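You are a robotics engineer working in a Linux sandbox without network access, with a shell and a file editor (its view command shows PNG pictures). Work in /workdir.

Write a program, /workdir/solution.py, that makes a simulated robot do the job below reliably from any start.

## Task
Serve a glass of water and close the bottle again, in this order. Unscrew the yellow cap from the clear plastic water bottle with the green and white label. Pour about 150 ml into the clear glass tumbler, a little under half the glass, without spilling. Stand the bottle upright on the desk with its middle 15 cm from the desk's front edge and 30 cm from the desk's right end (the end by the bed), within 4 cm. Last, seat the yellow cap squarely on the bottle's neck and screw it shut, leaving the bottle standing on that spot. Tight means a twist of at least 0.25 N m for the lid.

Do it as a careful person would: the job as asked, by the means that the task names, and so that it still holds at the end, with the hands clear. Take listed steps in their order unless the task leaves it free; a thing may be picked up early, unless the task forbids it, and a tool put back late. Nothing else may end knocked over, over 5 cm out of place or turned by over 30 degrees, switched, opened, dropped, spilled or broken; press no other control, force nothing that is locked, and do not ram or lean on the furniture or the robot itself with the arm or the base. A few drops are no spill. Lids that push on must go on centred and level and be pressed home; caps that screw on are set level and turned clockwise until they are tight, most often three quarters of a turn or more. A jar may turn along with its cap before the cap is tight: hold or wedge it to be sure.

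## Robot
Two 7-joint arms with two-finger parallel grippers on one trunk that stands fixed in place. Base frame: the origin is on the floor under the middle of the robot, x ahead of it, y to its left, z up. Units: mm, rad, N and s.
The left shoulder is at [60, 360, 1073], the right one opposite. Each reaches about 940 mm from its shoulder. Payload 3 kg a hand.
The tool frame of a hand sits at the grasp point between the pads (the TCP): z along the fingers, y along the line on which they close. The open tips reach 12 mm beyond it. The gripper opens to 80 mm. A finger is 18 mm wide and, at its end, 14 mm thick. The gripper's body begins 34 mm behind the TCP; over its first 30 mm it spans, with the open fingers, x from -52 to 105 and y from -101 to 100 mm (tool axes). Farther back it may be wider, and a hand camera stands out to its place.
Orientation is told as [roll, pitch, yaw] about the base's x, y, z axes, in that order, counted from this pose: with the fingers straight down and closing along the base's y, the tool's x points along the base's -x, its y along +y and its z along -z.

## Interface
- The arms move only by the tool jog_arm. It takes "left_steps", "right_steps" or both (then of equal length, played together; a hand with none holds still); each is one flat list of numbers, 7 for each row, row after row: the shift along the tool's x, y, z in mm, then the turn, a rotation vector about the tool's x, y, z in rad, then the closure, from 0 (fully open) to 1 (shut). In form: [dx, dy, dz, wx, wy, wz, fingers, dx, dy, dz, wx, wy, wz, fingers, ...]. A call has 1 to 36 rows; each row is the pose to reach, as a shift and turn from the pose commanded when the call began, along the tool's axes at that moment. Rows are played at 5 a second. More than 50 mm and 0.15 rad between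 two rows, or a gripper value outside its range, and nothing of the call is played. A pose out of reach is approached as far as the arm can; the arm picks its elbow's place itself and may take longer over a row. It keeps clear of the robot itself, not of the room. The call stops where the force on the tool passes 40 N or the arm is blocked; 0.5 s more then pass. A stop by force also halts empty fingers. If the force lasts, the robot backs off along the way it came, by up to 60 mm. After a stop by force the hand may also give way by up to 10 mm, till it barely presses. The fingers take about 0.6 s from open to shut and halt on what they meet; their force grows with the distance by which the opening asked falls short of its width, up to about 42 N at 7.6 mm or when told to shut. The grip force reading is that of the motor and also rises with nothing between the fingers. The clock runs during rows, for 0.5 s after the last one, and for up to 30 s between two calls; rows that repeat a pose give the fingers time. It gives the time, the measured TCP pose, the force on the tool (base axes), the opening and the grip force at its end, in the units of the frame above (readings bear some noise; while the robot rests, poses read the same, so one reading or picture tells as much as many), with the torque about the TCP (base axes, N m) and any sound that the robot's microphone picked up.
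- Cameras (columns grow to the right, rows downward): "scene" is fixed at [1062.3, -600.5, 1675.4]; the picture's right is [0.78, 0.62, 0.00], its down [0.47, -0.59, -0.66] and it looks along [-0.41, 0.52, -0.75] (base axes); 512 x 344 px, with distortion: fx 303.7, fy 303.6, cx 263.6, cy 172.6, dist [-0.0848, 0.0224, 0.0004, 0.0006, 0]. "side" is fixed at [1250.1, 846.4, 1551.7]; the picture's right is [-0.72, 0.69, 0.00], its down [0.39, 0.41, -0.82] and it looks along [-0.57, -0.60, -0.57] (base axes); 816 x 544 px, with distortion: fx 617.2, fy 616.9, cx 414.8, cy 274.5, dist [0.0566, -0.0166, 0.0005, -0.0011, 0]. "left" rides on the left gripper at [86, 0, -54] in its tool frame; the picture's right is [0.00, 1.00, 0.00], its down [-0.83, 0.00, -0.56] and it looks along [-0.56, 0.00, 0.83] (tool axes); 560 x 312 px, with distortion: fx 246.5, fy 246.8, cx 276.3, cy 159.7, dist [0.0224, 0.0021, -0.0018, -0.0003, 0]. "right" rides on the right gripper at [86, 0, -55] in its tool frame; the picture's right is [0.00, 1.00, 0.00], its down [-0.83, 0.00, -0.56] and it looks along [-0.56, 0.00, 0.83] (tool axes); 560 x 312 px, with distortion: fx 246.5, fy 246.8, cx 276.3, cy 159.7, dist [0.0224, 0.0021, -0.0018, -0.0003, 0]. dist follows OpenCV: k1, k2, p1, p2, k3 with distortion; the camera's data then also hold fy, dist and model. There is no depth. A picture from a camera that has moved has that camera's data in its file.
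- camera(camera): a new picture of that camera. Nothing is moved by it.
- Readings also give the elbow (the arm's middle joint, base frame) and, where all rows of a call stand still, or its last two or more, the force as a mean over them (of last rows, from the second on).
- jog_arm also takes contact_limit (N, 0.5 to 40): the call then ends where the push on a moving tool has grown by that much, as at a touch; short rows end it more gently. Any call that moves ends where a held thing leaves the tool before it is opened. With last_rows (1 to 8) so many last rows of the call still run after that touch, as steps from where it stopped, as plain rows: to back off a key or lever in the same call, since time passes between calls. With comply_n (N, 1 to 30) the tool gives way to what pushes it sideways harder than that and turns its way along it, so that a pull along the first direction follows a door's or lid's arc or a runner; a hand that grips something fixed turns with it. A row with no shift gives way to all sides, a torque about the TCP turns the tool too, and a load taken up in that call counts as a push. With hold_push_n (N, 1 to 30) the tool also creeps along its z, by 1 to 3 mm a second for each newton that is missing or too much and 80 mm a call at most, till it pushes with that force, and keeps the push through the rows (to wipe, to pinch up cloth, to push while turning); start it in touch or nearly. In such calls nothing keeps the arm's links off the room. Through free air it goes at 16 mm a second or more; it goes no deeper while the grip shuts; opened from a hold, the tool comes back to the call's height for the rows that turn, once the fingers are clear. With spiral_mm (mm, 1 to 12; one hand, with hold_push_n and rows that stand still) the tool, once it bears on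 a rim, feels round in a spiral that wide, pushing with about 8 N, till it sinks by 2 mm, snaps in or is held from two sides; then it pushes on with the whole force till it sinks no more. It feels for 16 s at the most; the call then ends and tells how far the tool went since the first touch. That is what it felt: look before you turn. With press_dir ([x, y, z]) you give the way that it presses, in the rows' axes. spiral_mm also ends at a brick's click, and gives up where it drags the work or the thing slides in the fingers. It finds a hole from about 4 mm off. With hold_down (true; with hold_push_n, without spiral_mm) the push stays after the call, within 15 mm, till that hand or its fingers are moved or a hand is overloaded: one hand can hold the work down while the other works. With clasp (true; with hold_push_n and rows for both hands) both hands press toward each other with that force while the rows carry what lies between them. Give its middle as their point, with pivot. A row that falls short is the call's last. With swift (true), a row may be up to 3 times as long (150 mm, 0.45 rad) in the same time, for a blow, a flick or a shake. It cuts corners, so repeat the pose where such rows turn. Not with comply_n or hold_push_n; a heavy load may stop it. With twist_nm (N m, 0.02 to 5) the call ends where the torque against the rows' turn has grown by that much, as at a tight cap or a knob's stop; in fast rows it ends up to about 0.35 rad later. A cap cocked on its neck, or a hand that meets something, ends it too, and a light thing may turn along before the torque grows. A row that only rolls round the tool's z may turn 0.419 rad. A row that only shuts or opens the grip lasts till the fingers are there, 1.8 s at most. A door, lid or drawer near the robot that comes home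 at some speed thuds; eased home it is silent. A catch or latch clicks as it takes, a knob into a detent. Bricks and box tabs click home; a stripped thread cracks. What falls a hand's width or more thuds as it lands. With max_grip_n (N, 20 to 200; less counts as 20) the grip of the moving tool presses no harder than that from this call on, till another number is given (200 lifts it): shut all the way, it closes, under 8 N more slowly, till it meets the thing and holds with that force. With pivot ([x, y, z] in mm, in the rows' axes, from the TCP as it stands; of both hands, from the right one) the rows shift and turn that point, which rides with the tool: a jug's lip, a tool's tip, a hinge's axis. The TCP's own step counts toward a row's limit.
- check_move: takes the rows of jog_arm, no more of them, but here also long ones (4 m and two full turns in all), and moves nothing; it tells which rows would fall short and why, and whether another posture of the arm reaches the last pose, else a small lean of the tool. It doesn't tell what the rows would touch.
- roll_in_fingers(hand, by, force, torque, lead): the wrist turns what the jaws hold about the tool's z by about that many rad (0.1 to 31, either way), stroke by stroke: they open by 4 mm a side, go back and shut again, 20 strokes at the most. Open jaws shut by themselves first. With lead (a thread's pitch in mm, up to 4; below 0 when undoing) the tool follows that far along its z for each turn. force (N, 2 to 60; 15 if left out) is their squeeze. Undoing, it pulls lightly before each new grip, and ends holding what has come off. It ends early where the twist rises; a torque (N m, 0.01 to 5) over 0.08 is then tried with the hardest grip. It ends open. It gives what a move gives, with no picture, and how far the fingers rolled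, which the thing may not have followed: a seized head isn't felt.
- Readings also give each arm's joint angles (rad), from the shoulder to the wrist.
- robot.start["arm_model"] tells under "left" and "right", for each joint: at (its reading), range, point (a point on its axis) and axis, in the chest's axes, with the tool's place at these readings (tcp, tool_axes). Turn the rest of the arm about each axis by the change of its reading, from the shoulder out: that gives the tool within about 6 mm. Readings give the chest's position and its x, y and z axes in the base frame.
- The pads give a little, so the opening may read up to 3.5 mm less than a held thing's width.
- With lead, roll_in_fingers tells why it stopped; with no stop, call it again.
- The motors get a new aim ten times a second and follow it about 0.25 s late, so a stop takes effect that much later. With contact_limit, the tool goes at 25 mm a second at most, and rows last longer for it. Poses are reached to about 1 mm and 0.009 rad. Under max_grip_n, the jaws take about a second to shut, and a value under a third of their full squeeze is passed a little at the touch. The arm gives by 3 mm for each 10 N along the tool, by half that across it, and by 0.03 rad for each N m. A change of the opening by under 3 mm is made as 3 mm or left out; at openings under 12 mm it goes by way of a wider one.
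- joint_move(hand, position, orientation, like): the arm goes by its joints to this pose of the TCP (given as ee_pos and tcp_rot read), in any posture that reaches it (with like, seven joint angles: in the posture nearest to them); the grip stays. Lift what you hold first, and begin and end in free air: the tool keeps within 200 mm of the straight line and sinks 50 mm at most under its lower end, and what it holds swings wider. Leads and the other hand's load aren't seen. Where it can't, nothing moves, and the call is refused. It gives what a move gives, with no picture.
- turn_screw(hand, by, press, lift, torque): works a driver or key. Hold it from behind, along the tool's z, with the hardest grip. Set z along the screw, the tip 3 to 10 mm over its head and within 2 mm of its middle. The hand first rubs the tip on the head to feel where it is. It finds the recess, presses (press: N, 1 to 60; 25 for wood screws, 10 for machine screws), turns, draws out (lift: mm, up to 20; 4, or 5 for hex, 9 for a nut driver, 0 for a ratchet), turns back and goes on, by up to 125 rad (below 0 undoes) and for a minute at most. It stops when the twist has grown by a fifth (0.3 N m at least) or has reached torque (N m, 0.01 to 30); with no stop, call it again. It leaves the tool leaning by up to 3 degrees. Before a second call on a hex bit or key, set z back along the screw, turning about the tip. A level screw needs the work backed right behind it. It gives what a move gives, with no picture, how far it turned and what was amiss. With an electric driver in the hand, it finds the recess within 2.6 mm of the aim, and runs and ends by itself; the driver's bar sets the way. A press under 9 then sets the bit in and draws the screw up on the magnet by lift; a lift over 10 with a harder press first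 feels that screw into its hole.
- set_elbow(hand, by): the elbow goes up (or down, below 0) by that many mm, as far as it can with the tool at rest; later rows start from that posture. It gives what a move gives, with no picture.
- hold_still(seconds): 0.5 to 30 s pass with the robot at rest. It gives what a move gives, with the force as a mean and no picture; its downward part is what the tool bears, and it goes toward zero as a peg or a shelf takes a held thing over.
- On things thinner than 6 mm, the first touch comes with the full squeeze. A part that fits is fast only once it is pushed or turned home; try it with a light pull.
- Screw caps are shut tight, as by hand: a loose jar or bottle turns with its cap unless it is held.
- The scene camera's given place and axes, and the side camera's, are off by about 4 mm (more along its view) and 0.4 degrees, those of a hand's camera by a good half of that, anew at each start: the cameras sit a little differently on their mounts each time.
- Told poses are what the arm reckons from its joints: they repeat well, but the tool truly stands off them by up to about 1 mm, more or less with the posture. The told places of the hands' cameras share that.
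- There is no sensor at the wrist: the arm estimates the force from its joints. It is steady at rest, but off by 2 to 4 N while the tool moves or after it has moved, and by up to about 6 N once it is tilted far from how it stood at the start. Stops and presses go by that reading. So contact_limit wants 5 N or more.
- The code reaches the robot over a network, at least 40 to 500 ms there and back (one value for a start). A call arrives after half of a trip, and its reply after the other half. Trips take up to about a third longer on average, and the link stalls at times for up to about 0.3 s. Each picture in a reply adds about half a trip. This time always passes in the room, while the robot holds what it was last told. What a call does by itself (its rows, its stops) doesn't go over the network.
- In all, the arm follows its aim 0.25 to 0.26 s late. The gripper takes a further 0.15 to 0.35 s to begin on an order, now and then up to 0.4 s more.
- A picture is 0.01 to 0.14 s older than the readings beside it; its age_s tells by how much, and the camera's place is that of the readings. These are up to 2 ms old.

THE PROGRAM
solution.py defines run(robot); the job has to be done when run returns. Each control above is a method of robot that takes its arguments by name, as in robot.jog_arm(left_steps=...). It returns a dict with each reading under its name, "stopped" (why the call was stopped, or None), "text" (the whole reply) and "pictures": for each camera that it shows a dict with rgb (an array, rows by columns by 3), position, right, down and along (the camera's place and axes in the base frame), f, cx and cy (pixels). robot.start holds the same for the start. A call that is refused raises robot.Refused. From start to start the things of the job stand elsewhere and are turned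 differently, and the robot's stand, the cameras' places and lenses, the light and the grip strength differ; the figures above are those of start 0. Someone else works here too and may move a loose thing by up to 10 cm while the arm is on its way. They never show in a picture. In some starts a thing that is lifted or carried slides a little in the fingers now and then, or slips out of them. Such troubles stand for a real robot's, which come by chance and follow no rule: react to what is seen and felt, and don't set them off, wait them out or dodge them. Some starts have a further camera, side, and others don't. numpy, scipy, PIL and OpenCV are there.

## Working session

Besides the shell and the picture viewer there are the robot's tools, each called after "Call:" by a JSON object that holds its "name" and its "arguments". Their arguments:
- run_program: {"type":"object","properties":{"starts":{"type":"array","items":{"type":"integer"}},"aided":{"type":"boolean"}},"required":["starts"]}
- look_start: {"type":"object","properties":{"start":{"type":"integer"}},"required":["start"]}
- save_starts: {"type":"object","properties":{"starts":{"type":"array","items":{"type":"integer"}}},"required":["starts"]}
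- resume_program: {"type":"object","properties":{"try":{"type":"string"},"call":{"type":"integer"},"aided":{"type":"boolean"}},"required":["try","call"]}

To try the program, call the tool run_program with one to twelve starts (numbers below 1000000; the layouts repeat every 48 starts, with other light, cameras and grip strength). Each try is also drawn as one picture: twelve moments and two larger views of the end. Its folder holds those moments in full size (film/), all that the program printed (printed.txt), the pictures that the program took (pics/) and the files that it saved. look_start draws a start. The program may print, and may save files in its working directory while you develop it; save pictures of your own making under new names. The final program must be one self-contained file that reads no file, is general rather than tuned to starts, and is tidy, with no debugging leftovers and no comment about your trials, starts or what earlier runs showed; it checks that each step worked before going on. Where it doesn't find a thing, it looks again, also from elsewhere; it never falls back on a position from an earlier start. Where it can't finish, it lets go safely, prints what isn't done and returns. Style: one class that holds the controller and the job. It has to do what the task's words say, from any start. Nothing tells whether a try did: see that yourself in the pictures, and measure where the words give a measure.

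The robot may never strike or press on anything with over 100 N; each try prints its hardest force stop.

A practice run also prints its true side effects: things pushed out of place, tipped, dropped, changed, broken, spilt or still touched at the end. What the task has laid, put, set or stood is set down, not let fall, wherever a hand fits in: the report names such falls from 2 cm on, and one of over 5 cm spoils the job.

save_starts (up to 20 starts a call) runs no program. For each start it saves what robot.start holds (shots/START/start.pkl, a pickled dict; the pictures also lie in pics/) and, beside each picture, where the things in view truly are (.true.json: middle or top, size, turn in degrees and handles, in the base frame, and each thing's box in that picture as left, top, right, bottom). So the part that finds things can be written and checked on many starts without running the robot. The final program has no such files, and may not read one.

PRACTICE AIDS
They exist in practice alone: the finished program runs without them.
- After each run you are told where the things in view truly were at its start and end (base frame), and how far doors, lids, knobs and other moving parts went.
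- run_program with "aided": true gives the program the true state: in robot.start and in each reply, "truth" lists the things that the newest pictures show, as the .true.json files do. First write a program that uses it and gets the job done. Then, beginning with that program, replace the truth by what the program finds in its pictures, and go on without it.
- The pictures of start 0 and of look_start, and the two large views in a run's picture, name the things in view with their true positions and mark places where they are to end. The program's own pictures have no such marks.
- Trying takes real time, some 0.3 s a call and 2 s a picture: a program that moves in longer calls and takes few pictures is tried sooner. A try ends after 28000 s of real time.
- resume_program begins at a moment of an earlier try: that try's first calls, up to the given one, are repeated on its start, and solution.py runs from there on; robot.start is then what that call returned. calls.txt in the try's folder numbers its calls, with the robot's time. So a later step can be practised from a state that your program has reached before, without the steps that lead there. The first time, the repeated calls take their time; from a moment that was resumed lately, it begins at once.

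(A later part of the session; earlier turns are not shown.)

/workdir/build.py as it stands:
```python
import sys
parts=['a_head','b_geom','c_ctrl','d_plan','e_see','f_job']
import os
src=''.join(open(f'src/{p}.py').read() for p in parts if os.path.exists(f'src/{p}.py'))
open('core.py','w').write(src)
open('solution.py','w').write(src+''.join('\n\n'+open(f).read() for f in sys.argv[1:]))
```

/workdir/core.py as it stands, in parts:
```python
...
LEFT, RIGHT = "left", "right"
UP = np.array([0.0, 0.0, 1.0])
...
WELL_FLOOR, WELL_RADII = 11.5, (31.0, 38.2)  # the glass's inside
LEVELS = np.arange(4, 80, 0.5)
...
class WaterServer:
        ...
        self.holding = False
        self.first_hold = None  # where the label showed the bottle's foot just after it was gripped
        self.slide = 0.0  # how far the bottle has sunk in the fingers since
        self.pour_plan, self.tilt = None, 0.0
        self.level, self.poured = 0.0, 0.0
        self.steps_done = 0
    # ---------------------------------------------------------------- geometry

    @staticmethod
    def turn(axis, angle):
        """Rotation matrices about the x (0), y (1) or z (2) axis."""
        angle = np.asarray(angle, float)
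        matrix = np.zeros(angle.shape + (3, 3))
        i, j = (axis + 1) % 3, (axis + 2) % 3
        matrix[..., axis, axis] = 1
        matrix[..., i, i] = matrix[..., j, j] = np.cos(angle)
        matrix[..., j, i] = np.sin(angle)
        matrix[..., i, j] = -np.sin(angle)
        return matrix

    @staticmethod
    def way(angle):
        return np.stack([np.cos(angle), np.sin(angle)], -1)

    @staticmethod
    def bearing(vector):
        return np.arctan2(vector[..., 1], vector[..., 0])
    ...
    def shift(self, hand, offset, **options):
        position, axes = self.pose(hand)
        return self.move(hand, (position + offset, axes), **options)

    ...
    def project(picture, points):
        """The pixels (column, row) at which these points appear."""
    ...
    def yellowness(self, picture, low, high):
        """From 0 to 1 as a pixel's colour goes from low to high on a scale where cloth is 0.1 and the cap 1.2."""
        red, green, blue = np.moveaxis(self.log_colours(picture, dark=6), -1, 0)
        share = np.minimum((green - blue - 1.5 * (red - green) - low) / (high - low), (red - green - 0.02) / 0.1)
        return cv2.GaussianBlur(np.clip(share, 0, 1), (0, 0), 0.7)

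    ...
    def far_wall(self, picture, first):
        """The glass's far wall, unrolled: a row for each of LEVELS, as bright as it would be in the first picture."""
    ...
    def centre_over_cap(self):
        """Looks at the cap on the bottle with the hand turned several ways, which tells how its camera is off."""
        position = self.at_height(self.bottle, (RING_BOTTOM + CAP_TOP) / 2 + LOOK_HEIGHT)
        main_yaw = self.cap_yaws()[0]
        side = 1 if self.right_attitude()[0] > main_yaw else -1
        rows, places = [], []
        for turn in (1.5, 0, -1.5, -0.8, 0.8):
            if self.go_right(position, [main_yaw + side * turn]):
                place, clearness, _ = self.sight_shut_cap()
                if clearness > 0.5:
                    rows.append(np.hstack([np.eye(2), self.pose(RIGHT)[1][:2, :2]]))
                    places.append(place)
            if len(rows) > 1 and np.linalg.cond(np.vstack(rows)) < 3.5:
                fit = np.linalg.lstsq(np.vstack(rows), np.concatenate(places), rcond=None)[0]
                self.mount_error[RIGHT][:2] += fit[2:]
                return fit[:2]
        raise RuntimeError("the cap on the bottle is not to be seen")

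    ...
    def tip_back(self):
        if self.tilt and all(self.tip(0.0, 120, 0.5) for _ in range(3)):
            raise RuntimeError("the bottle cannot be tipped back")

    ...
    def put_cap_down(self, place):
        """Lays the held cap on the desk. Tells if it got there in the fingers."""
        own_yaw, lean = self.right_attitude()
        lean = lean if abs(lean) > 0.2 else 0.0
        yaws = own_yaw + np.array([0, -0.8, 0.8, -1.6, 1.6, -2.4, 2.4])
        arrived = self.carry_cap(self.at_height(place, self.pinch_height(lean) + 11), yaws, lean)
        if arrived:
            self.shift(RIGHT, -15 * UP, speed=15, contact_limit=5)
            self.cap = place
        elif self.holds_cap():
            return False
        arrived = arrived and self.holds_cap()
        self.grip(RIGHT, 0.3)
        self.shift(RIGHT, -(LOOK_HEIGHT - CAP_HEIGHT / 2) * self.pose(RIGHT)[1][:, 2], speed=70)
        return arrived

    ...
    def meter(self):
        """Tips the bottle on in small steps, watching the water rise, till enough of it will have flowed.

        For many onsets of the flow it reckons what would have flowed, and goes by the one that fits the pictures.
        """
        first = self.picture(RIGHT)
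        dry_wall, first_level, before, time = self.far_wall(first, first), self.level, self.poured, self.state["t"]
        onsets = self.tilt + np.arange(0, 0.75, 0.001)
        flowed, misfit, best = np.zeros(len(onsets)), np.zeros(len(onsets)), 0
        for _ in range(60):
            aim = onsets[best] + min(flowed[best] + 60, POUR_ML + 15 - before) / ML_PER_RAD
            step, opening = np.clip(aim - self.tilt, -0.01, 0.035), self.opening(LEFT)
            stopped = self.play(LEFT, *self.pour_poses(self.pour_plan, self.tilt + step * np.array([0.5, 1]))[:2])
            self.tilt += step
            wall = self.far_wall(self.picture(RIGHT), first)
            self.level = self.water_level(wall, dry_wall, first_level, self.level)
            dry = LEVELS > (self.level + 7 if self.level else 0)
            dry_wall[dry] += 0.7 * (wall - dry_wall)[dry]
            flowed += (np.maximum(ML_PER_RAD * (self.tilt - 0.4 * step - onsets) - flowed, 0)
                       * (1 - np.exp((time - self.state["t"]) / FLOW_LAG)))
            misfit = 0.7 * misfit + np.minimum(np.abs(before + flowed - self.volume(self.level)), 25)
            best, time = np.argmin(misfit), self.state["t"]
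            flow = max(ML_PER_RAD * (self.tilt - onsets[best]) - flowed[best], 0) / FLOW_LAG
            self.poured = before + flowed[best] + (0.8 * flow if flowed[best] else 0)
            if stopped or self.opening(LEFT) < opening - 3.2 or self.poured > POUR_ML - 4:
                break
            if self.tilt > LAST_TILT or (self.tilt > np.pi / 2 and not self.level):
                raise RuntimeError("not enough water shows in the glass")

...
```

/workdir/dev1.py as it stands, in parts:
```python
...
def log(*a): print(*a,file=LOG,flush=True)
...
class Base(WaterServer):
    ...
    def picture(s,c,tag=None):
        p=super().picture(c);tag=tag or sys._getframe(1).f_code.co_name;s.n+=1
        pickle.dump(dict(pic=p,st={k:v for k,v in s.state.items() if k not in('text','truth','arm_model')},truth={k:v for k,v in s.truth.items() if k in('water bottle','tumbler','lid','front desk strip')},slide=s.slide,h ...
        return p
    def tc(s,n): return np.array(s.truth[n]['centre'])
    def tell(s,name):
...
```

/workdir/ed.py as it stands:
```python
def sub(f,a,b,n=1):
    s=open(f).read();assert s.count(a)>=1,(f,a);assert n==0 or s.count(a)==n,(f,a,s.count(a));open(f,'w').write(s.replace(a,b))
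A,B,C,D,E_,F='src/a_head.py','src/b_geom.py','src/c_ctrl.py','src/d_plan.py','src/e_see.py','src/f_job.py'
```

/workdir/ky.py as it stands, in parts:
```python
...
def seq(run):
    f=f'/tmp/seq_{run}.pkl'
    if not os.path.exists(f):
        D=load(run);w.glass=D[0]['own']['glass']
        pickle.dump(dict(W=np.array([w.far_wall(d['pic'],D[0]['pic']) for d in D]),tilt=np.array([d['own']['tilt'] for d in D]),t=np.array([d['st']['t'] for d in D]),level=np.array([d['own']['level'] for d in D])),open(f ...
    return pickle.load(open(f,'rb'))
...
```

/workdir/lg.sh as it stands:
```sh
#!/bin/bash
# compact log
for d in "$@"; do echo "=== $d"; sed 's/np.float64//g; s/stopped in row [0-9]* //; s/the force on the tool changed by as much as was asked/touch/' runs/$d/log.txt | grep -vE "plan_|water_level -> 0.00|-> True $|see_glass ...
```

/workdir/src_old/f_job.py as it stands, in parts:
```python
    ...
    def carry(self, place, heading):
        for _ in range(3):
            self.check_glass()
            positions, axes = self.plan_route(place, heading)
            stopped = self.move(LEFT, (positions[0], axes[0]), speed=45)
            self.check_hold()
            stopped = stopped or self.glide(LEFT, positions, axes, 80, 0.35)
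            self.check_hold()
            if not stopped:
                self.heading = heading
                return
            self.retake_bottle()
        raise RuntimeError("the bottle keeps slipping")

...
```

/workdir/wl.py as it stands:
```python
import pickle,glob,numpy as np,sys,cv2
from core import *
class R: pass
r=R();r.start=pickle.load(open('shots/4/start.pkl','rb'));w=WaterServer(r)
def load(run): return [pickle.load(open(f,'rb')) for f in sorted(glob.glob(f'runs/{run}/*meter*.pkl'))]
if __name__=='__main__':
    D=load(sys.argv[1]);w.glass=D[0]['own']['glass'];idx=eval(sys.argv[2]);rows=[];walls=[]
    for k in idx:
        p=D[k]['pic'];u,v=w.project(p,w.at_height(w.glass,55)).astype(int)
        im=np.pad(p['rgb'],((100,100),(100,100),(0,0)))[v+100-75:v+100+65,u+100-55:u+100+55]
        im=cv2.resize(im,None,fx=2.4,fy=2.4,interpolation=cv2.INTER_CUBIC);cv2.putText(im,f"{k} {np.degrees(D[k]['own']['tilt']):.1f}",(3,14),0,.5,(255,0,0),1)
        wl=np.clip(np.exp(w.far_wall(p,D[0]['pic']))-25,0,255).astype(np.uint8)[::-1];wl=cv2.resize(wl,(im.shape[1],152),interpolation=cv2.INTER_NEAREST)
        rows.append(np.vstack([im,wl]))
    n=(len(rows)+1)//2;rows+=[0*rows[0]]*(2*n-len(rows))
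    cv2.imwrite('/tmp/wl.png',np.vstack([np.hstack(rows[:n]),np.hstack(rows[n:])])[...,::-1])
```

```bash
cd /workdir && python3 - <<'E'
from ed import *
s=open(E_).read();i=s.index("    @staticmethod\n    def water_level");j=s.index("    @staticmethod\n    def volume")
s=s[:i]+'''    @staticmethod
    def water_level(walls, last_level):
        """How high the water stands: up to there the far wall has changed over these pictures, and above it not."""
        changed = np.clip((np.linalg.norm(walls[-1] - np.array(walls[:-1]), axis=-1) - 0.04) / 0.08, 0, 1).mean(-1)
        levels = LEVELS[(LEVELS > WELL_FLOOR) & (LEVELS < 70)]
        over, rise = LEVELS[:, None] - levels - 1, levels - max(last_level, WELL_FLOOR)
        wet, dry = (over <= 0) & (over > -4), (over > 0) * np.exp(-over / 8)
        edges = (changed @ (wet / wet.sum(0) - dry / dry.sum(0))).max(0) + 0.14 * (np.abs(rise - 4) < 6)
        return min(levels[np.argmax(edges)], max(last_level, WELL_FLOOR) + 16) if edges.max() > 0.4 else last_level

'''+s[j:]
open(E_,'w').write(s)
sub(F,"""        dry_wall, first_level, before, time = self.far_wall(first, first), self.level, self.poured, self.state["t"]
""","""        walls, before, time = [self.far_wall(first, first)], self.poured, self.state["t"]
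""")
sub(F,"""            wall = self.far_wall(self.picture(RIGHT), first)
            self.level = self.water_level(wall, dry_wall, first_level, self.level)
            dry = LEVELS > (self.level + 7 if self.level else 0)
            dry_wall[dry] += 0.7 * (wall - dry_wall)[dry]
""","""            walls.append(self.far_wall(self.picture(RIGHT), first))
            self.level = self.water_level(walls[-3:], self.level)
""")
sub(F,"""            self.shift(RIGHT, -15 * UP, speed=15, contact_limit=5)
""","""            self.shift(RIGHT, -11 * UP, speed=12, contact_limit=5)
""")
E
python3 build.py dev1.py; cat > ky6.py <<'E'
from ky import *
np.set_printoptions(precision=1,suppress=True,linewidth=220)
def track(W):
    l=0;out=[0]
    for k in range(1,len(W)): l=w.water_level(list(W[:k+1][-3:]),l);out.append(l)
    return np.array(out)
S6=seq('019_start6');lin=np.exp;ev=lin(S6['W'][7])-lin(S6['W'][6]);errs=[];early=[]
for run in runs:
    S=seq(run);W=S['W'];base=track(W);print(run,base[np.argmax(base>0):],np.degrees(S['tilt'][np.argmax(base>0)]).round(1))
    for back in (3,5,8,11,13):
        for sg in (1,-1,1.6,-1.6):
            V=W.copy();V[-back:]=np.log(np.maximum(lin(W[-back:])+sg*ev,26));d=track(V)-base;errs.append(d[-3:].mean());early.append(d.max())
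print(np.percentile(errs,[0,5,50,90,97,100]),np.percentile(early,[50,90,97,100]))
E
python3 ky6.py
```

```text
016_start0 [12.5 22.  29.5 34.  40.5 46.  49.5 53.5] 80.1
016_start1 [12.  21.5 25.  29.5 33.5 38.5 39.5 46.5 50.5 53.5] 80.1
016_start10 [15.5 23.5 28.  32.5 39.  44.5 50.  54.5] 80.1
016_start15 [15.  18.5 24.  29.  33.  37.  40.5 43.5 48.5 51.5 54. ] 80.1
017_start13 [12.  20.  24.  26.5 30.  35.5 39.  43.  47.5 51.5 53. ] 80.1
017_start2 [19.  23.5 27.5 32.5 38.5 44.5 49.  53.5] 80.1
017_start3 [17.5 24.5 28.5 34.5 39.5 44.5 49.  53.5] 82.1
017_start8 [15.5 21.  25.  29.  32.5 37.5 43.5 48.5 52.5 55.5] 80.1
019_start11 [12.  17.5 22.5 26.5 29.5 35.  38.5 43.  48.5 52.5 55.5] 80.1
019_start12 [17.5 23.  28.  34.5 40.5 46.  52.  56.5] 80.1
019_start31 [12.  15.5 23.  28.  34.  40.5 46.  51.5 56. ] 78.0
019_start4 [17.5 26.  30.  35.  40.5 46.  49.5 53. ] 80.1
019_start5 [12.  18.  22.5 29.5 35.  41.5 47.5 52.  55. ] 78.0
019_start6 [13.5 20.  23.5 26.5 31.5 35.5 38.  43.5 48.  50.5 54. ] 78.6
019_start7 [12.  18.  23.5 27.  33.5 38.5 45.  52.  57. ] 78.0
019_start9 [12.5 21.5 24.5 27.5 32.  37.5 40.  44.  48.5 50.  53. ] 80.1
[-3.  -1.7  0.   0.2  0.3  0.7] [ 0.   0.5  1.2 43.5]
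```

```bash
cd /workdir && python3 - <<'E'
s=open('dev1.py').read()
s=s.replace("    def tc(s,n)","    def tip_back(s):\n        t=s.tilt;super().tip_back()\n        if t: s.picture(RIGHT,'after')\n    def tc(s,n)")
open('dev1.py','w').write(s)
E
python3 build.py dev1.py; for s in 9 12 31 4 5 7 11; do ./lg.sh 019_start$s | grep -vE "water_level|sight_bottle|sight_held|^carry|stops so far.*N L|put_cap|lay_cap|survey|unscrew t" | sed 's/ L \[.*R \[/ R [/; s/stopped: //' | cut -c1-125; done
```

```text
=== 019_start9
#2 see_corner -> ([ 628.2 -467.2], 0.98) 
#3 see_cap -> ([ 924.6 -137.2], 0.42) true [672.0, 303.0, 990.0] 0
#3 see_cap -> ([672.3 304.7], 0.83) true [672.0, 303.0, 990.0] 0
>> t 56.3 (left hand): touch R [748.7, -97.0, 1073.6] 80.0
#13 see_cap -> ([677.7 -35.4], 0.50) true [677.0, -30.0, 990.0] 1
#13 see_gap -> 0.19 true [677.0, -30.0, 990.0] 1
#14 see_cap -> ([671.6 -31.1], 0.81) true [677.0, -30.0, 990.0] 1
#14 see_gap -> 0.05 true [677.0, -30.0, 990.0] 1
#14 centre_over_cap -> [676.9 -30. ] err {'left': array([0.  , 1.13, 0.  ]), 'right': array([5.16, 1.68, 0.  ])}
>> t 88.7 fingers rolled: -6.807 | strokes: 3 | it has come off its thread and is still held R [676.6, -31.6, 1001.7] 30.7
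#15 see_gap -> 13.24 true [677.0, -32.0, 1024.0] 0
>> t 97.2 (right hand): touch R [754.1, -352.6, 792.3] 30.4
#16 see_cap -> ([ 755.8 -351.4], 0.55) true [755.0, -352.0, 786.0] 0
#41 meter -> None poured 148 level 53.5 143
regrip t=138.7
>> t 141.2 (left hand): touch R [748.1, -117.5, 968.7] 56.5
#45 pour -> None poured 148 level 53.5 143
regrip t=152.8
>> t 153.8 (left hand): touch R [747.9, -135.1, 1184.5] 56.5
>> t 154.9 (left hand): touch R [747.9, -135.0, 1184.5] 56.5
regrip t=174.5
>> t 177.0 (left hand): touch R [749.2, -134.4, 1184.6] 56.5
#53 see_cap -> ([ 754.5 -351.9], 0.97) true [755.0, -352.0, 786.0] 0
#54 see_ring -> ([ 772.8 -169.3], 0.65) true [772.0, -169.0, 887.0] 0 lid [774.0, -171.0, 1020.0]
#55 see_ring -> ([ 772.8 -169.8], 0.68) true [772.0, -169.0, 887.0] 0 lid [774.0, -169.0, 1013.0]
>> t 201.3 (right hand): touch R [772.7, -169.5, 1006.3] 30.9
#56 see_gap -> 11.82 true [773.0, -169.0, 1000.0] 0
>> t 206.6 the right tool went since the first touch: [0.9, -1.5, -6.0] | (right hand): it sank and bears again, or is held f
#57 see_gap -> 4.73 true [774.0, -170.0, 993.0] 1
>> t 242.3 fingers rolled: 4.398 | strokes: 5 | the twist at the wrist rose to the torque asked for R [773.5, -171.0, 997.6] 
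#58 see_cap -> ([ 773.4 -170.9], 0.80) true [774.0, -171.0, 990.0] 1
#58 see_gap -> 0.21 true [774.0, -171.0, 990.0] 1
#59 see_cap -> ([ 769.3 -172.2], 0.78) true [771.0, -172.0, 990.0] 0
#59 see_gap -> 0.48 true [771.0, -172.0, 990.0] 0
=== 019_start12
#2 see_corner -> ([ 624.8 -477.4], 0.98) 
#3 see_cap -> ([ 831.9 -195.8], 0.42) true [649.0, 271.0, 990.0] 0
#3 see_cap -> ([646.1 268.3], 0.78) true [649.0, 271.0, 990.0] 0
>> t 87.8 (left hand): touch R [691.4, -223.4, 1183.9] 80.0
#13 see_cap -> ([ 674.5 -190.2], 0.72) true [675.0, -192.0, 990.0] 0
#13 see_gap -> 0.05 true [675.0, -192.0, 990.0] 0
#14 see_cap -> ([ 677.4 -192.3], 0.98) true [675.0, -193.0, 990.0] 0
#14 see_gap -> 0.04 true [675.0, -193.0, 990.0] 0
#14 centre_over_cap -> [ 674.8 -192.8] err {'left': array([ 0.  , -0.97,  0.  ]), 'right': array([-2.58, -0.42,  0.  ])}
>> t 123.3 fingers rolled: -6.807 | strokes: 3 | it has come off its thread and is still held R [675.0, -192.8, 1001.2] 30.8
#15 see_gap -> 11.62 true [675.0, -192.0, 1022.0] 0
>> t 133.5 (right hand): touch R [765.2, -392.1, 792.1] 30.4
#16 see_cap -> ([ 766.5 -392.4], 0.93) true [765.0, -392.0, 786.0] 0
#38 meter -> None poured 153 level 56.5 154
#39 pour -> None poured 153 level 56.5 154
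regrip t=206.8
>> t 210.1 (left hand): touch R [752.3, -173.9, 1073.2] 56.4
#44 see_cap -> ([ 765.3 -392.4], 1.00) true [765.0, -392.0, 786.0] 0
#45 see_ring -> ([ 770.5 -180.4], 0.63) true [769.0, -180.0, 887.0] 0 lid [770.0, -179.0, 1020.0]
#46 see_ring -> ([ 770.1 -180.8], 0.61) true [769.0, -180.0, 887.0] 0 lid [771.0, -180.0, 1012.0]
>> t 243.5 (right hand): touch R [769.5, -181.0, 999.8] 30.8
#47 see_gap -> 4.02 true [769.0, -180.0, 993.0] 0
>> t 280.8 fingers rolled: 4.573 | strokes: 5 | the twist at the wrist rose to the torque asked for R [769.1, -180.5, 997.2] 
#48 see_cap -> ([ 768.7 -180.9], 0.89) true [769.0, -180.0, 990.0] 0
#48 see_gap -> 0.04 true [769.0, -180.0, 990.0] 0
#49 see_cap -> ([ 768.9 -180.2], 0.92) true [769.0, -180.0, 990.0] 0
#49 see_gap -> 0.37 true [769.0, -180.0, 990.0] 0
=== 019_start31
#2 see_corner -> ([ 623.  -475.8], 0.98) 
#3 see_cap -> ([ 831.5 -202.2], 0.39) true [731.0, 329.0, 990.0] 0
#3 see_cap -> ([733.5 327.8], 0.91) true [731.0, 329.0, 990.0] 0
regrip t=50.0
>> t 51.4 (left hand): touch R [600.7, -50.7, 1019.2] 80.0
>> t 52.9 (left hand): touch R [600.8, -50.7, 1019.2] 80.0
>> t 94.6 (left hand): touch R [600.9, -50.7, 1019.1] 80.0
#17 see_cap -> ([773.5 -83.3], 0.77) true [772.0, -85.0, 990.0] 1
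#17 see_gap -> 0.20 true [772.0, -85.0, 990.0] 1
#18 see_cap -> ([773.5 -85.3], 0.96) true [772.0, -85.0, 990.0] 1
#18 see_gap -> 0.03 true [772.0, -85.0, 990.0] 1
#18 centre_over_cap -> [772.5 -84.3] err {'left': array([ 0.  , -0.03,  0.  ]), 'right': array([-0.84, -1.18,  0.  ])}
>> t 131.2 fingers rolled: -6.283 | strokes: 3 | it has come off its thread and is still held R [771.3, -86.1, 1002.2] 30.7
#19 see_gap -> 12.24 true [772.0, -85.0, 1023.0] 1
>> t 140.8 (right hand): touch R [748.6, -360.5, 793.3] 30.4
#20 see_cap -> ([ 751.1 -361.5], 0.51) true [750.0, -361.0, 786.0] 0
#42 meter -> None poured 154 level 56.5 154
#43 pour -> None poured 154 level 56.5 154
regrip t=221.8
>> t 225.2 (left hand): touch R [582.0, -239.5, 1159.2] 56.3
#48 see_cap -> ([ 749.9 -360.4], 1.00) true [750.0, -361.0, 786.0] 0
#49 see_ring -> ([ 767.3 -178.2], 0.59) true [767.0, -178.0, 887.0] 1 lid [766.0, -181.0, 1020.0]
#50 see_ring -> ([ 766.7 -178.9], 0.56) true [767.0, -178.0, 887.0] 1 lid [767.0, -178.0, 1011.0]
>> t 259.1 (right hand): touch R [767.2, -178.6, 1000.2] 30.7
#51 see_gap -> 3.96 true [767.0, -179.0, 993.0] 0
>> t 287.3 fingers rolled: 4.573 | strokes: 4 | the twist at the wrist rose to the torque asked for R [767.2, -177.8, 997.1] 
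#52 see_cap -> ([ 767.1 -177.5], 0.94) true [767.0, -178.0, 990.0] 0
#52 see_gap -> 0.05 true [767.0, -178.0, 990.0] 0
#53 see_cap -> ([ 767.3 -179.8], 0.87) true [767.0, -178.0, 990.0] 0
#53 see_gap -> 0.48 true [767.0, -178.0, 990.0] 0
=== 019_start4
#2 see_corner -> ([ 676.2 -470.2], 0.97) 
#3 see_cap -> ([ 857.7 -195.1], 0.44) true [711.0, 265.0, 990.0] 0
#3 see_cap -> ([709.9 265.6], 0.83) true [711.0, 265.0, 990.0] 0
>> t 73.6 (left hand): touch R [764.9, -124.2, 1090.4] 79.9
#13 see_cap -> ([ 727.1 -109. ], 0.47) true [726.0, -109.0, 990.0] 0
#13 see_gap -> 0.16 true [726.0, -109.0, 990.0] 0
#14 see_cap -> ([ 724.2 -109.4], 0.73) true [726.0, -109.0, 990.0] 0
#14 see_gap -> 0.04 true [726.0, -109.0, 990.0] 0
#15 see_cap -> ([ 724.  -106.1], 0.76) true [726.0, -109.0, 990.0] 0
#15 see_gap -> 0.07 true [726.0, -109.0, 990.0] 0
#15 centre_over_cap -> [ 725.8 -107.7] err {'left': array([0.  , 1.17, 0.  ]), 'right': array([ 2.25, -0.72,  0.  ])}
>> t 113.8 fingers rolled: -6.632 | strokes: 3 | it has come off its thread and is still held R [725.4, -108.3, 1002.2] 30.7
#16 see_gap -> 12.97 true [725.0, -108.0, 1024.0] 0
>> t 123.7 (right hand): touch R [771.3, -356.1, 792.2] 30.7
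#17 see_cap -> ([ 771.4 -356.2], 0.47) true [771.0, -357.0, 786.0] 0
#39 meter -> None poured 147 level 53.0 141
#40 pour -> None poured 147 level 53.0 141
regrip t=185.4
>> t 188.6 (left hand): touch R [765.2, -154.1, 1072.9] 55.5
#45 see_cap -> ([ 771.7 -355.8], 0.94) true [771.0, -357.0, 786.0] 0
#46 see_ring -> ([ 806. -165.], 0.65) true [805.0, -166.0, 887.0] 0 lid [804.0, -168.0, 1020.0]
#47 see_ring -> ([ 805.4 -165.4], 0.63) true [805.0, -166.0, 887.0] 0 lid [806.0, -166.0, 1012.0]
>> t 219.4 (right hand): touch R [805.4, -164.8, 1000.3] 30.7
#48 see_gap -> 3.96 true [805.0, -166.0, 993.0] 0
>> t 247.6 fingers rolled: 4.398 | strokes: 4 | the twist at the wrist rose to the torque asked for R [804.8, -165.5, 997.3] 
#49 see_cap -> ([ 804.5 -164.6], 0.71) true [805.0, -166.0, 990.0] 0
#49 see_gap -> 0.05 true [805.0, -166.0, 990.0] 0
#50 see_cap -> ([ 805.  -164.1], 0.69) true [805.0, -166.0, 990.0] 0
#50 see_gap -> 0.65 true [805.0, -166.0, 990.0] 0
=== 019_start5
#2 see_corner -> ([ 624.6 -474.4], 0.98) 
#3 see_cap -> ([ 830. -197.], 0.39) true [687.0, 218.0, 990.0] 0
#3 see_cap -> ([685.7 223.9], 0.83) true [687.0, 218.0, 990.0] 0
regrip t=71.0
>> t 73.9 (left hand): touch R [758.5, -18.5, 1030.1] 80.0
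>> t 94.7 (left hand): touch R [759.0, -19.6, 1031.2] 80.0
#18 see_cap -> ([ 674.4 -138.5], 0.69) true [675.0, -140.0, 990.0] 1
#18 see_gap -> 0.04 true [675.0, -140.0, 990.0] 1
#19 see_cap -> ([ 675.7 -140. ], 0.96) true [675.0, -141.0, 990.0] 1
#19 see_gap -> 0.05 true [675.0, -141.0, 990.0] 1
#19 centre_over_cap -> [ 674.2 -139.9] err {'left': array([0.  , 4.02, 0.  ]), 'right': array([-1.29, -0.64,  0.  ])}
>> t 130.3 fingers rolled: -6.807 | strokes: 3 | it has come off its thread and is still held R [676.2, -142.4, 1004.1] 30.8
#20 see_gap -> 12.69 true [676.0, -142.0, 1024.0] 0
>> t 137.2 heard: thud | (right hand): the held thing left the tool R [750.4, -359.7, 866.8] 24.8
find_cap t=142.3 (0, 0)
#21 see_cap -> ([ 741.  -331.3], 0.90) true [742.0, -332.0, 786.0] 0
#22 see_cap -> ([ 741.5 -331.7], 0.93) true [742.0, -332.0, 786.0] 0
#22 see_hollow -> False 
#22 find_cap -> top 
#44 meter -> None poured 153 level 55.5 150
#45 pour -> None poured 153 level 55.5 150
regrip t=220.8
>> t 224.3 (left hand): touch R [748.8, -86.5, 1110.7] 56.4
#50 see_cap -> ([ 741.5 -331.3], 0.99) true [742.0, -332.0, 786.0] 0
#51 see_ring -> ([ 770.4 -182.2], 0.65) true [771.0, -183.0, 887.0] 0 lid [770.0, -181.0, 1020.0]
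#52 see_ring -> ([ 770.7 -182.1], 0.63) true [771.0, -183.0, 887.0] 0 lid [772.0, -182.0, 1012.0]
>> t 257.8 (right hand): touch R [771.0, -181.4, 1006.6] 30.8
#53 see_gap -> 12.26 true [772.0, -181.0, 1000.0] 0
>> t 263.8 the right tool went since the first touch: [-0.7, -2.5, -6.4] | (right hand): it sank and bears again, or is held 
#54 see_gap -> 3.71 true [771.0, -183.0, 993.0] 0
>> t 291.8 fingers rolled: 4.555 | strokes: 4 | the twist at the wrist rose to the torque asked for R [771.4, -183.2, 997.2] 
#55 see_cap -> ([ 770.9 -182.1], 0.89) true [771.0, -183.0, 990.0] 0
#55 see_gap -> 0.04 true [771.0, -183.0, 990.0] 0
#56 see_cap -> ([ 769.4 -181.9], 0.88) true [771.0, -182.0, 990.0] 0
#56 see_gap -> 0.47 true [771.0, -182.0, 990.0] 0
=== 019_start7
#2 see_corner -> ([ 581. -426.], 0.93) 
#3 see_cap -> ([ 799.5 -165.7], 0.39) true [730.0, 542.0, 990.0] 0
#3 see_cap -> ([729.7 541.5], 0.76) true [730.0, 542.0, 990.0] 0
>> t 79.7 (left hand): touch R [662.8, 49.8, 1184.1] 80.0
#13 see_cap -> ([632.1 130.7], 0.43) true [632.0, 133.0, 990.0] 0
#13 see_gap -> 0.14 true [632.0, 133.0, 990.0] 0
#14 see_cap -> ([628.3 133.3], 0.66) true [632.0, 133.0, 990.0] 0
#14 see_gap -> 0.09 true [632.0, 133.0, 990.0] 0
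#15 see_cap -> ([630.6 137.2], 0.63) true [632.0, 133.0, 990.0] 0
#15 see_gap -> 0.06 true [632.0, 133.0, 990.0] 0
#15 centre_over_cap -> [631.6 134. ] err {'left': array([0.  , 0.37, 0.  ]), 'right': array([2.91, 1.63, 0.  ])}
>> t 121.4 fingers rolled: -6.632 | strokes: 3 | it has come off its thread and is still held R [631.8, 131.0, 1002.5] 30.8
#16 see_gap -> 12.66 true [633.0, 133.0, 1023.0] 1
>> t 132.6 stops so far: 1, the hardest at 40 N | (right hand): the force on the tool passed its limit at 40 N (the readings 
#17 see_cap -> ([ 708.3 -309. ], 0.53) true [708.0, -309.0, 786.0] 0
#39 meter -> None poured 154 level 56.5 154
#40 pour -> None poured 154 level 56.5 154
regrip t=211.1
>> t 214.6 stops so far: 1, the hardest at 40 N | (left hand): touch R [661.4, 9.4, 1157.9] 55.6
#45 see_cap -> ([ 708.3 -308.5], 0.89) true [708.0, -309.0, 786.0] 0
#46 see_ring -> ([ 725.8 -130.9], 0.61) true [725.0, -132.0, 887.0] 0 lid [725.0, -129.0, 1019.0]
#47 see_ring -> ([ 725.4 -131.3], 0.63) true [725.0, -132.0, 887.0] 0 lid [725.0, -132.0, 1012.0]
>> t 249.3 stops so far: 1, the hardest at 40 N | (right hand): touch R [726.0, -131.4, 1000.9] 30.8
#48 see_gap -> 3.29 true [725.0, -132.0, 993.0] 0
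>> t 277.8 stops so far: 1, the hardest at 40 N | fingers rolled: 4.328 | strokes: 4 | the twist at the wrist rose to the tor
#49 see_cap -> ([ 724.4 -131.9], 0.55) true [725.0, -132.0, 990.0] 0
#49 see_gap -> 0.08 true [725.0, -132.0, 990.0] 0
#50 see_cap -> ([ 724.5 -129.9], 0.88) true [725.0, -132.0, 990.0] 0
#50 see_gap -> 0.40 true [725.0, -132.0, 990.0] 0
=== 019_start11
#2 see_corner -> ([ 675.4 -476.2], 0.97) 
#3 see_cap -> ([702.8 154.5], 0.61) true [705.0, 155.0, 990.0] 0
#3 see_cap -> ([702.6 153. ], 0.89) true [705.0, 155.0, 990.0] 0
>> t 56.1 (left hand): touch R [770.3, -108.3, 1089.3] 80.0
#13 see_cap -> ([716.8 -85.9], 0.52) true [719.0, -86.0, 991.0] 2
#13 see_gap -> 0.09 true [719.0, -86.0, 991.0] 2
#14 see_cap -> ([720.  -84.5], 0.94) true [719.0, -86.0, 991.0] 3
#14 see_gap -> 0.04 true [719.0, -86.0, 991.0] 3
#14 centre_over_cap -> [719.2 -86.9] err {'left': array([ 0.  , -1.02,  0.  ]), 'right': array([-1.92,  1.74,  0.  ])}
>> t 89.7 fingers rolled: -6.632 | strokes: 3 | it has come off its thread and is still held R [719.7, -85.7, 1001.2] 31.0
#15 see_gap -> 11.92 true [720.0, -85.0, 1023.0] 1
#16 see_cap -> ([ 771.9 -360.7], 0.51) true [772.0, -360.0, 786.0] 0
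#41 meter -> None poured 155 level 56.0 152
#42 pour -> None poured 155 level 56.0 152
regrip t=152.5
>> t 155.1 (left hand): touch R [769.6, -139.2, 1073.2] 55.7
#47 see_cap -> ([ 770.6 -361.4], 1.00) true [772.0, -360.0, 786.0] 0
#48 see_ring -> ([ 801.3 -167.9], 0.51) true [803.0, -165.0, 887.0] 1 lid [801.0, -164.0, 1022.0]
#49 see_ring -> ([ 801.1 -169.9], 0.54) true [803.0, -165.0, 887.0] 1 lid [802.0, -167.0, 1013.0]
>> t 181.7 (right hand): touch R [801.4, -169.5, 1006.3] 30.4
#50 see_gap -> 9.34 true [802.0, -168.0, 1000.0] 0
>> t 187.3 the right tool went since the first touch: [-1.8, -0.2, -5.6] | stops so far: 1, the hardest at 40 N | (left hand)
#51 see_gap -> 3.81 true [800.0, -168.0, 994.0] 2
>> t 234.3 stops so far: 1, the hardest at 40 N | fingers rolled: 6.248 | strokes: 6 | the twist at the wrist rose to the tor
#52 see_cap -> ([ 801.  -167.7], 0.67) true [801.0, -168.0, 991.0] 1
#52 see_gap -> 0.08 true [801.0, -168.0, 991.0] 1
#53 see_cap -> ([ 799.4 -168. ], 0.89) true [802.0, -166.0, 990.0] 0
#53 see_gap -> 0.69 true [802.0, -166.0, 990.0] 0
```

```bash
cd /workdir && python3 - <<'E'
import pickle,glob,numpy as np,cv2
from wl import w
fs=['runs/019_start7/013*','runs/019_start7/014*','runs/019_start4/013*','runs/019_start4/017*']
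rows=[]
for f in fs:
    d=pickle.load(open(glob.glob(f+'.pkl')[0],'rb'));p=d['pic'];u,v=w.project(p,np.array(d['truth']['lid']['centre'])).astype(int)
    y=w.yellowness(p,.3,1.);c=lambda im:cv2.resize(im[max(v-70,0):max(v-70,0)+140,u-90:u+90],None,fx=2.2,fy=2.2,interpolation=cv2.INTER_CUBIC)
    rows.append(np.vstack([c(p['rgb']),c(np.repeat((255*y).astype(np.uint8)[...,None],3,2))]));print(p['rgb'][v-8,u],p['rgb'][v+18,u])
cv2.imwrite('/tmp/a.png',np.hstack(rows)[...,::-1])
E
```

```text
[123 103  45] [199 169  63]
[139 114  17] [129 104  14]
[102  77  18] [192 148  40]
[164 131  74] [174 139  70]
```

View /tmp/a.png

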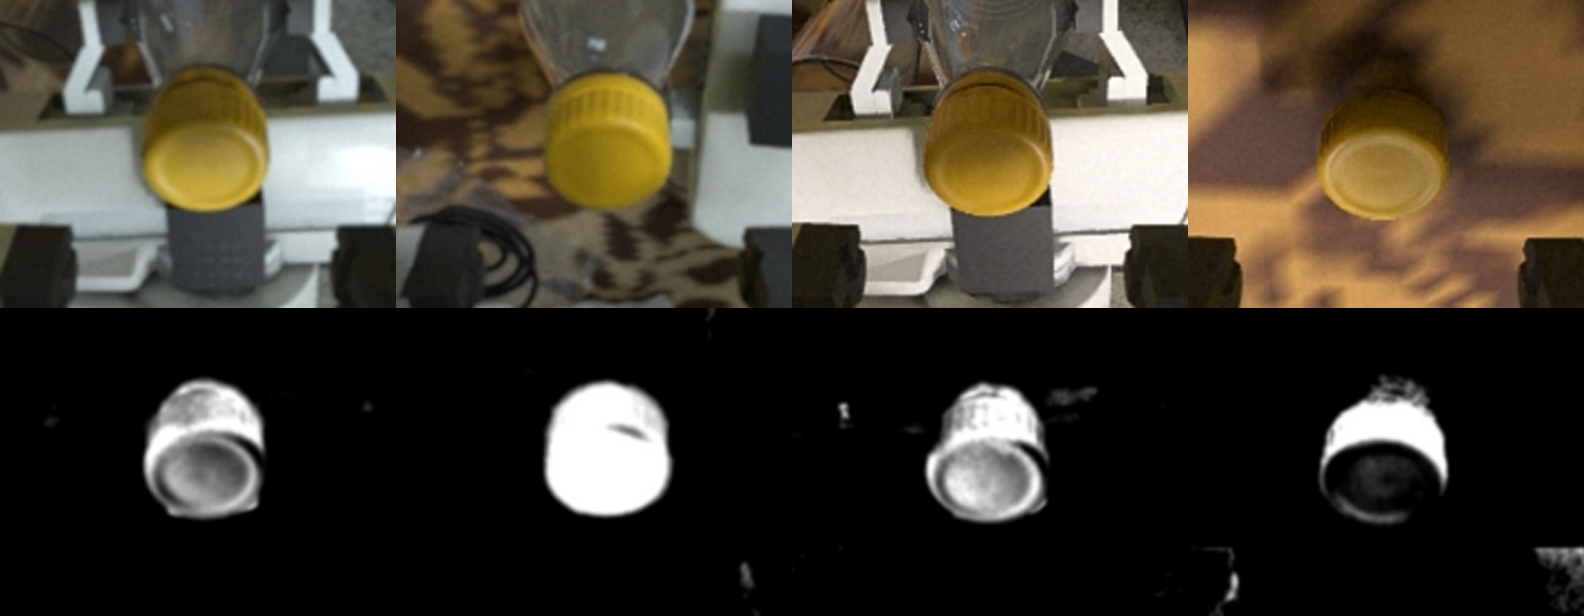

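```bash
cd /workdir && python3 - <<'E'
from ed import *
sub(F,"""                if clearness > 0.5:
                    rows""","""                if clearness > 0.38:
                    rows""")
E
python3 build.py dev1.py; OMP_NUM_THREADS=1 python3 mock.py "[0,1,2]"
```

```text
0 FAIL TypeError('seeing.<locals>.T.picture() takes 2 positional arguments but 3 were given') @tip_back:1506<pour:1405<f:1523<work:1452 t=165 calls=108 cpu=2 vol=146 off=34 {'off': (-34, '')}
1 FAIL TypeError('seeing.<locals>.T.picture() takes 2 positional arguments but 3 were given') @tip_back:1506<pour:1405<f:1523<work:1452 t=182 calls=113 cpu=2 vol=146 off=120 {'off': (-120, '')}
2 FAIL TypeError('seeing.<locals>.T.picture() takes 2 positional arguments but 3 were given') @tip_back:1506<pour:1405<f:1523<work:1452 t=150 calls=97 cpu=2 vol=145 off=249 {'off': (-249, '')}
```

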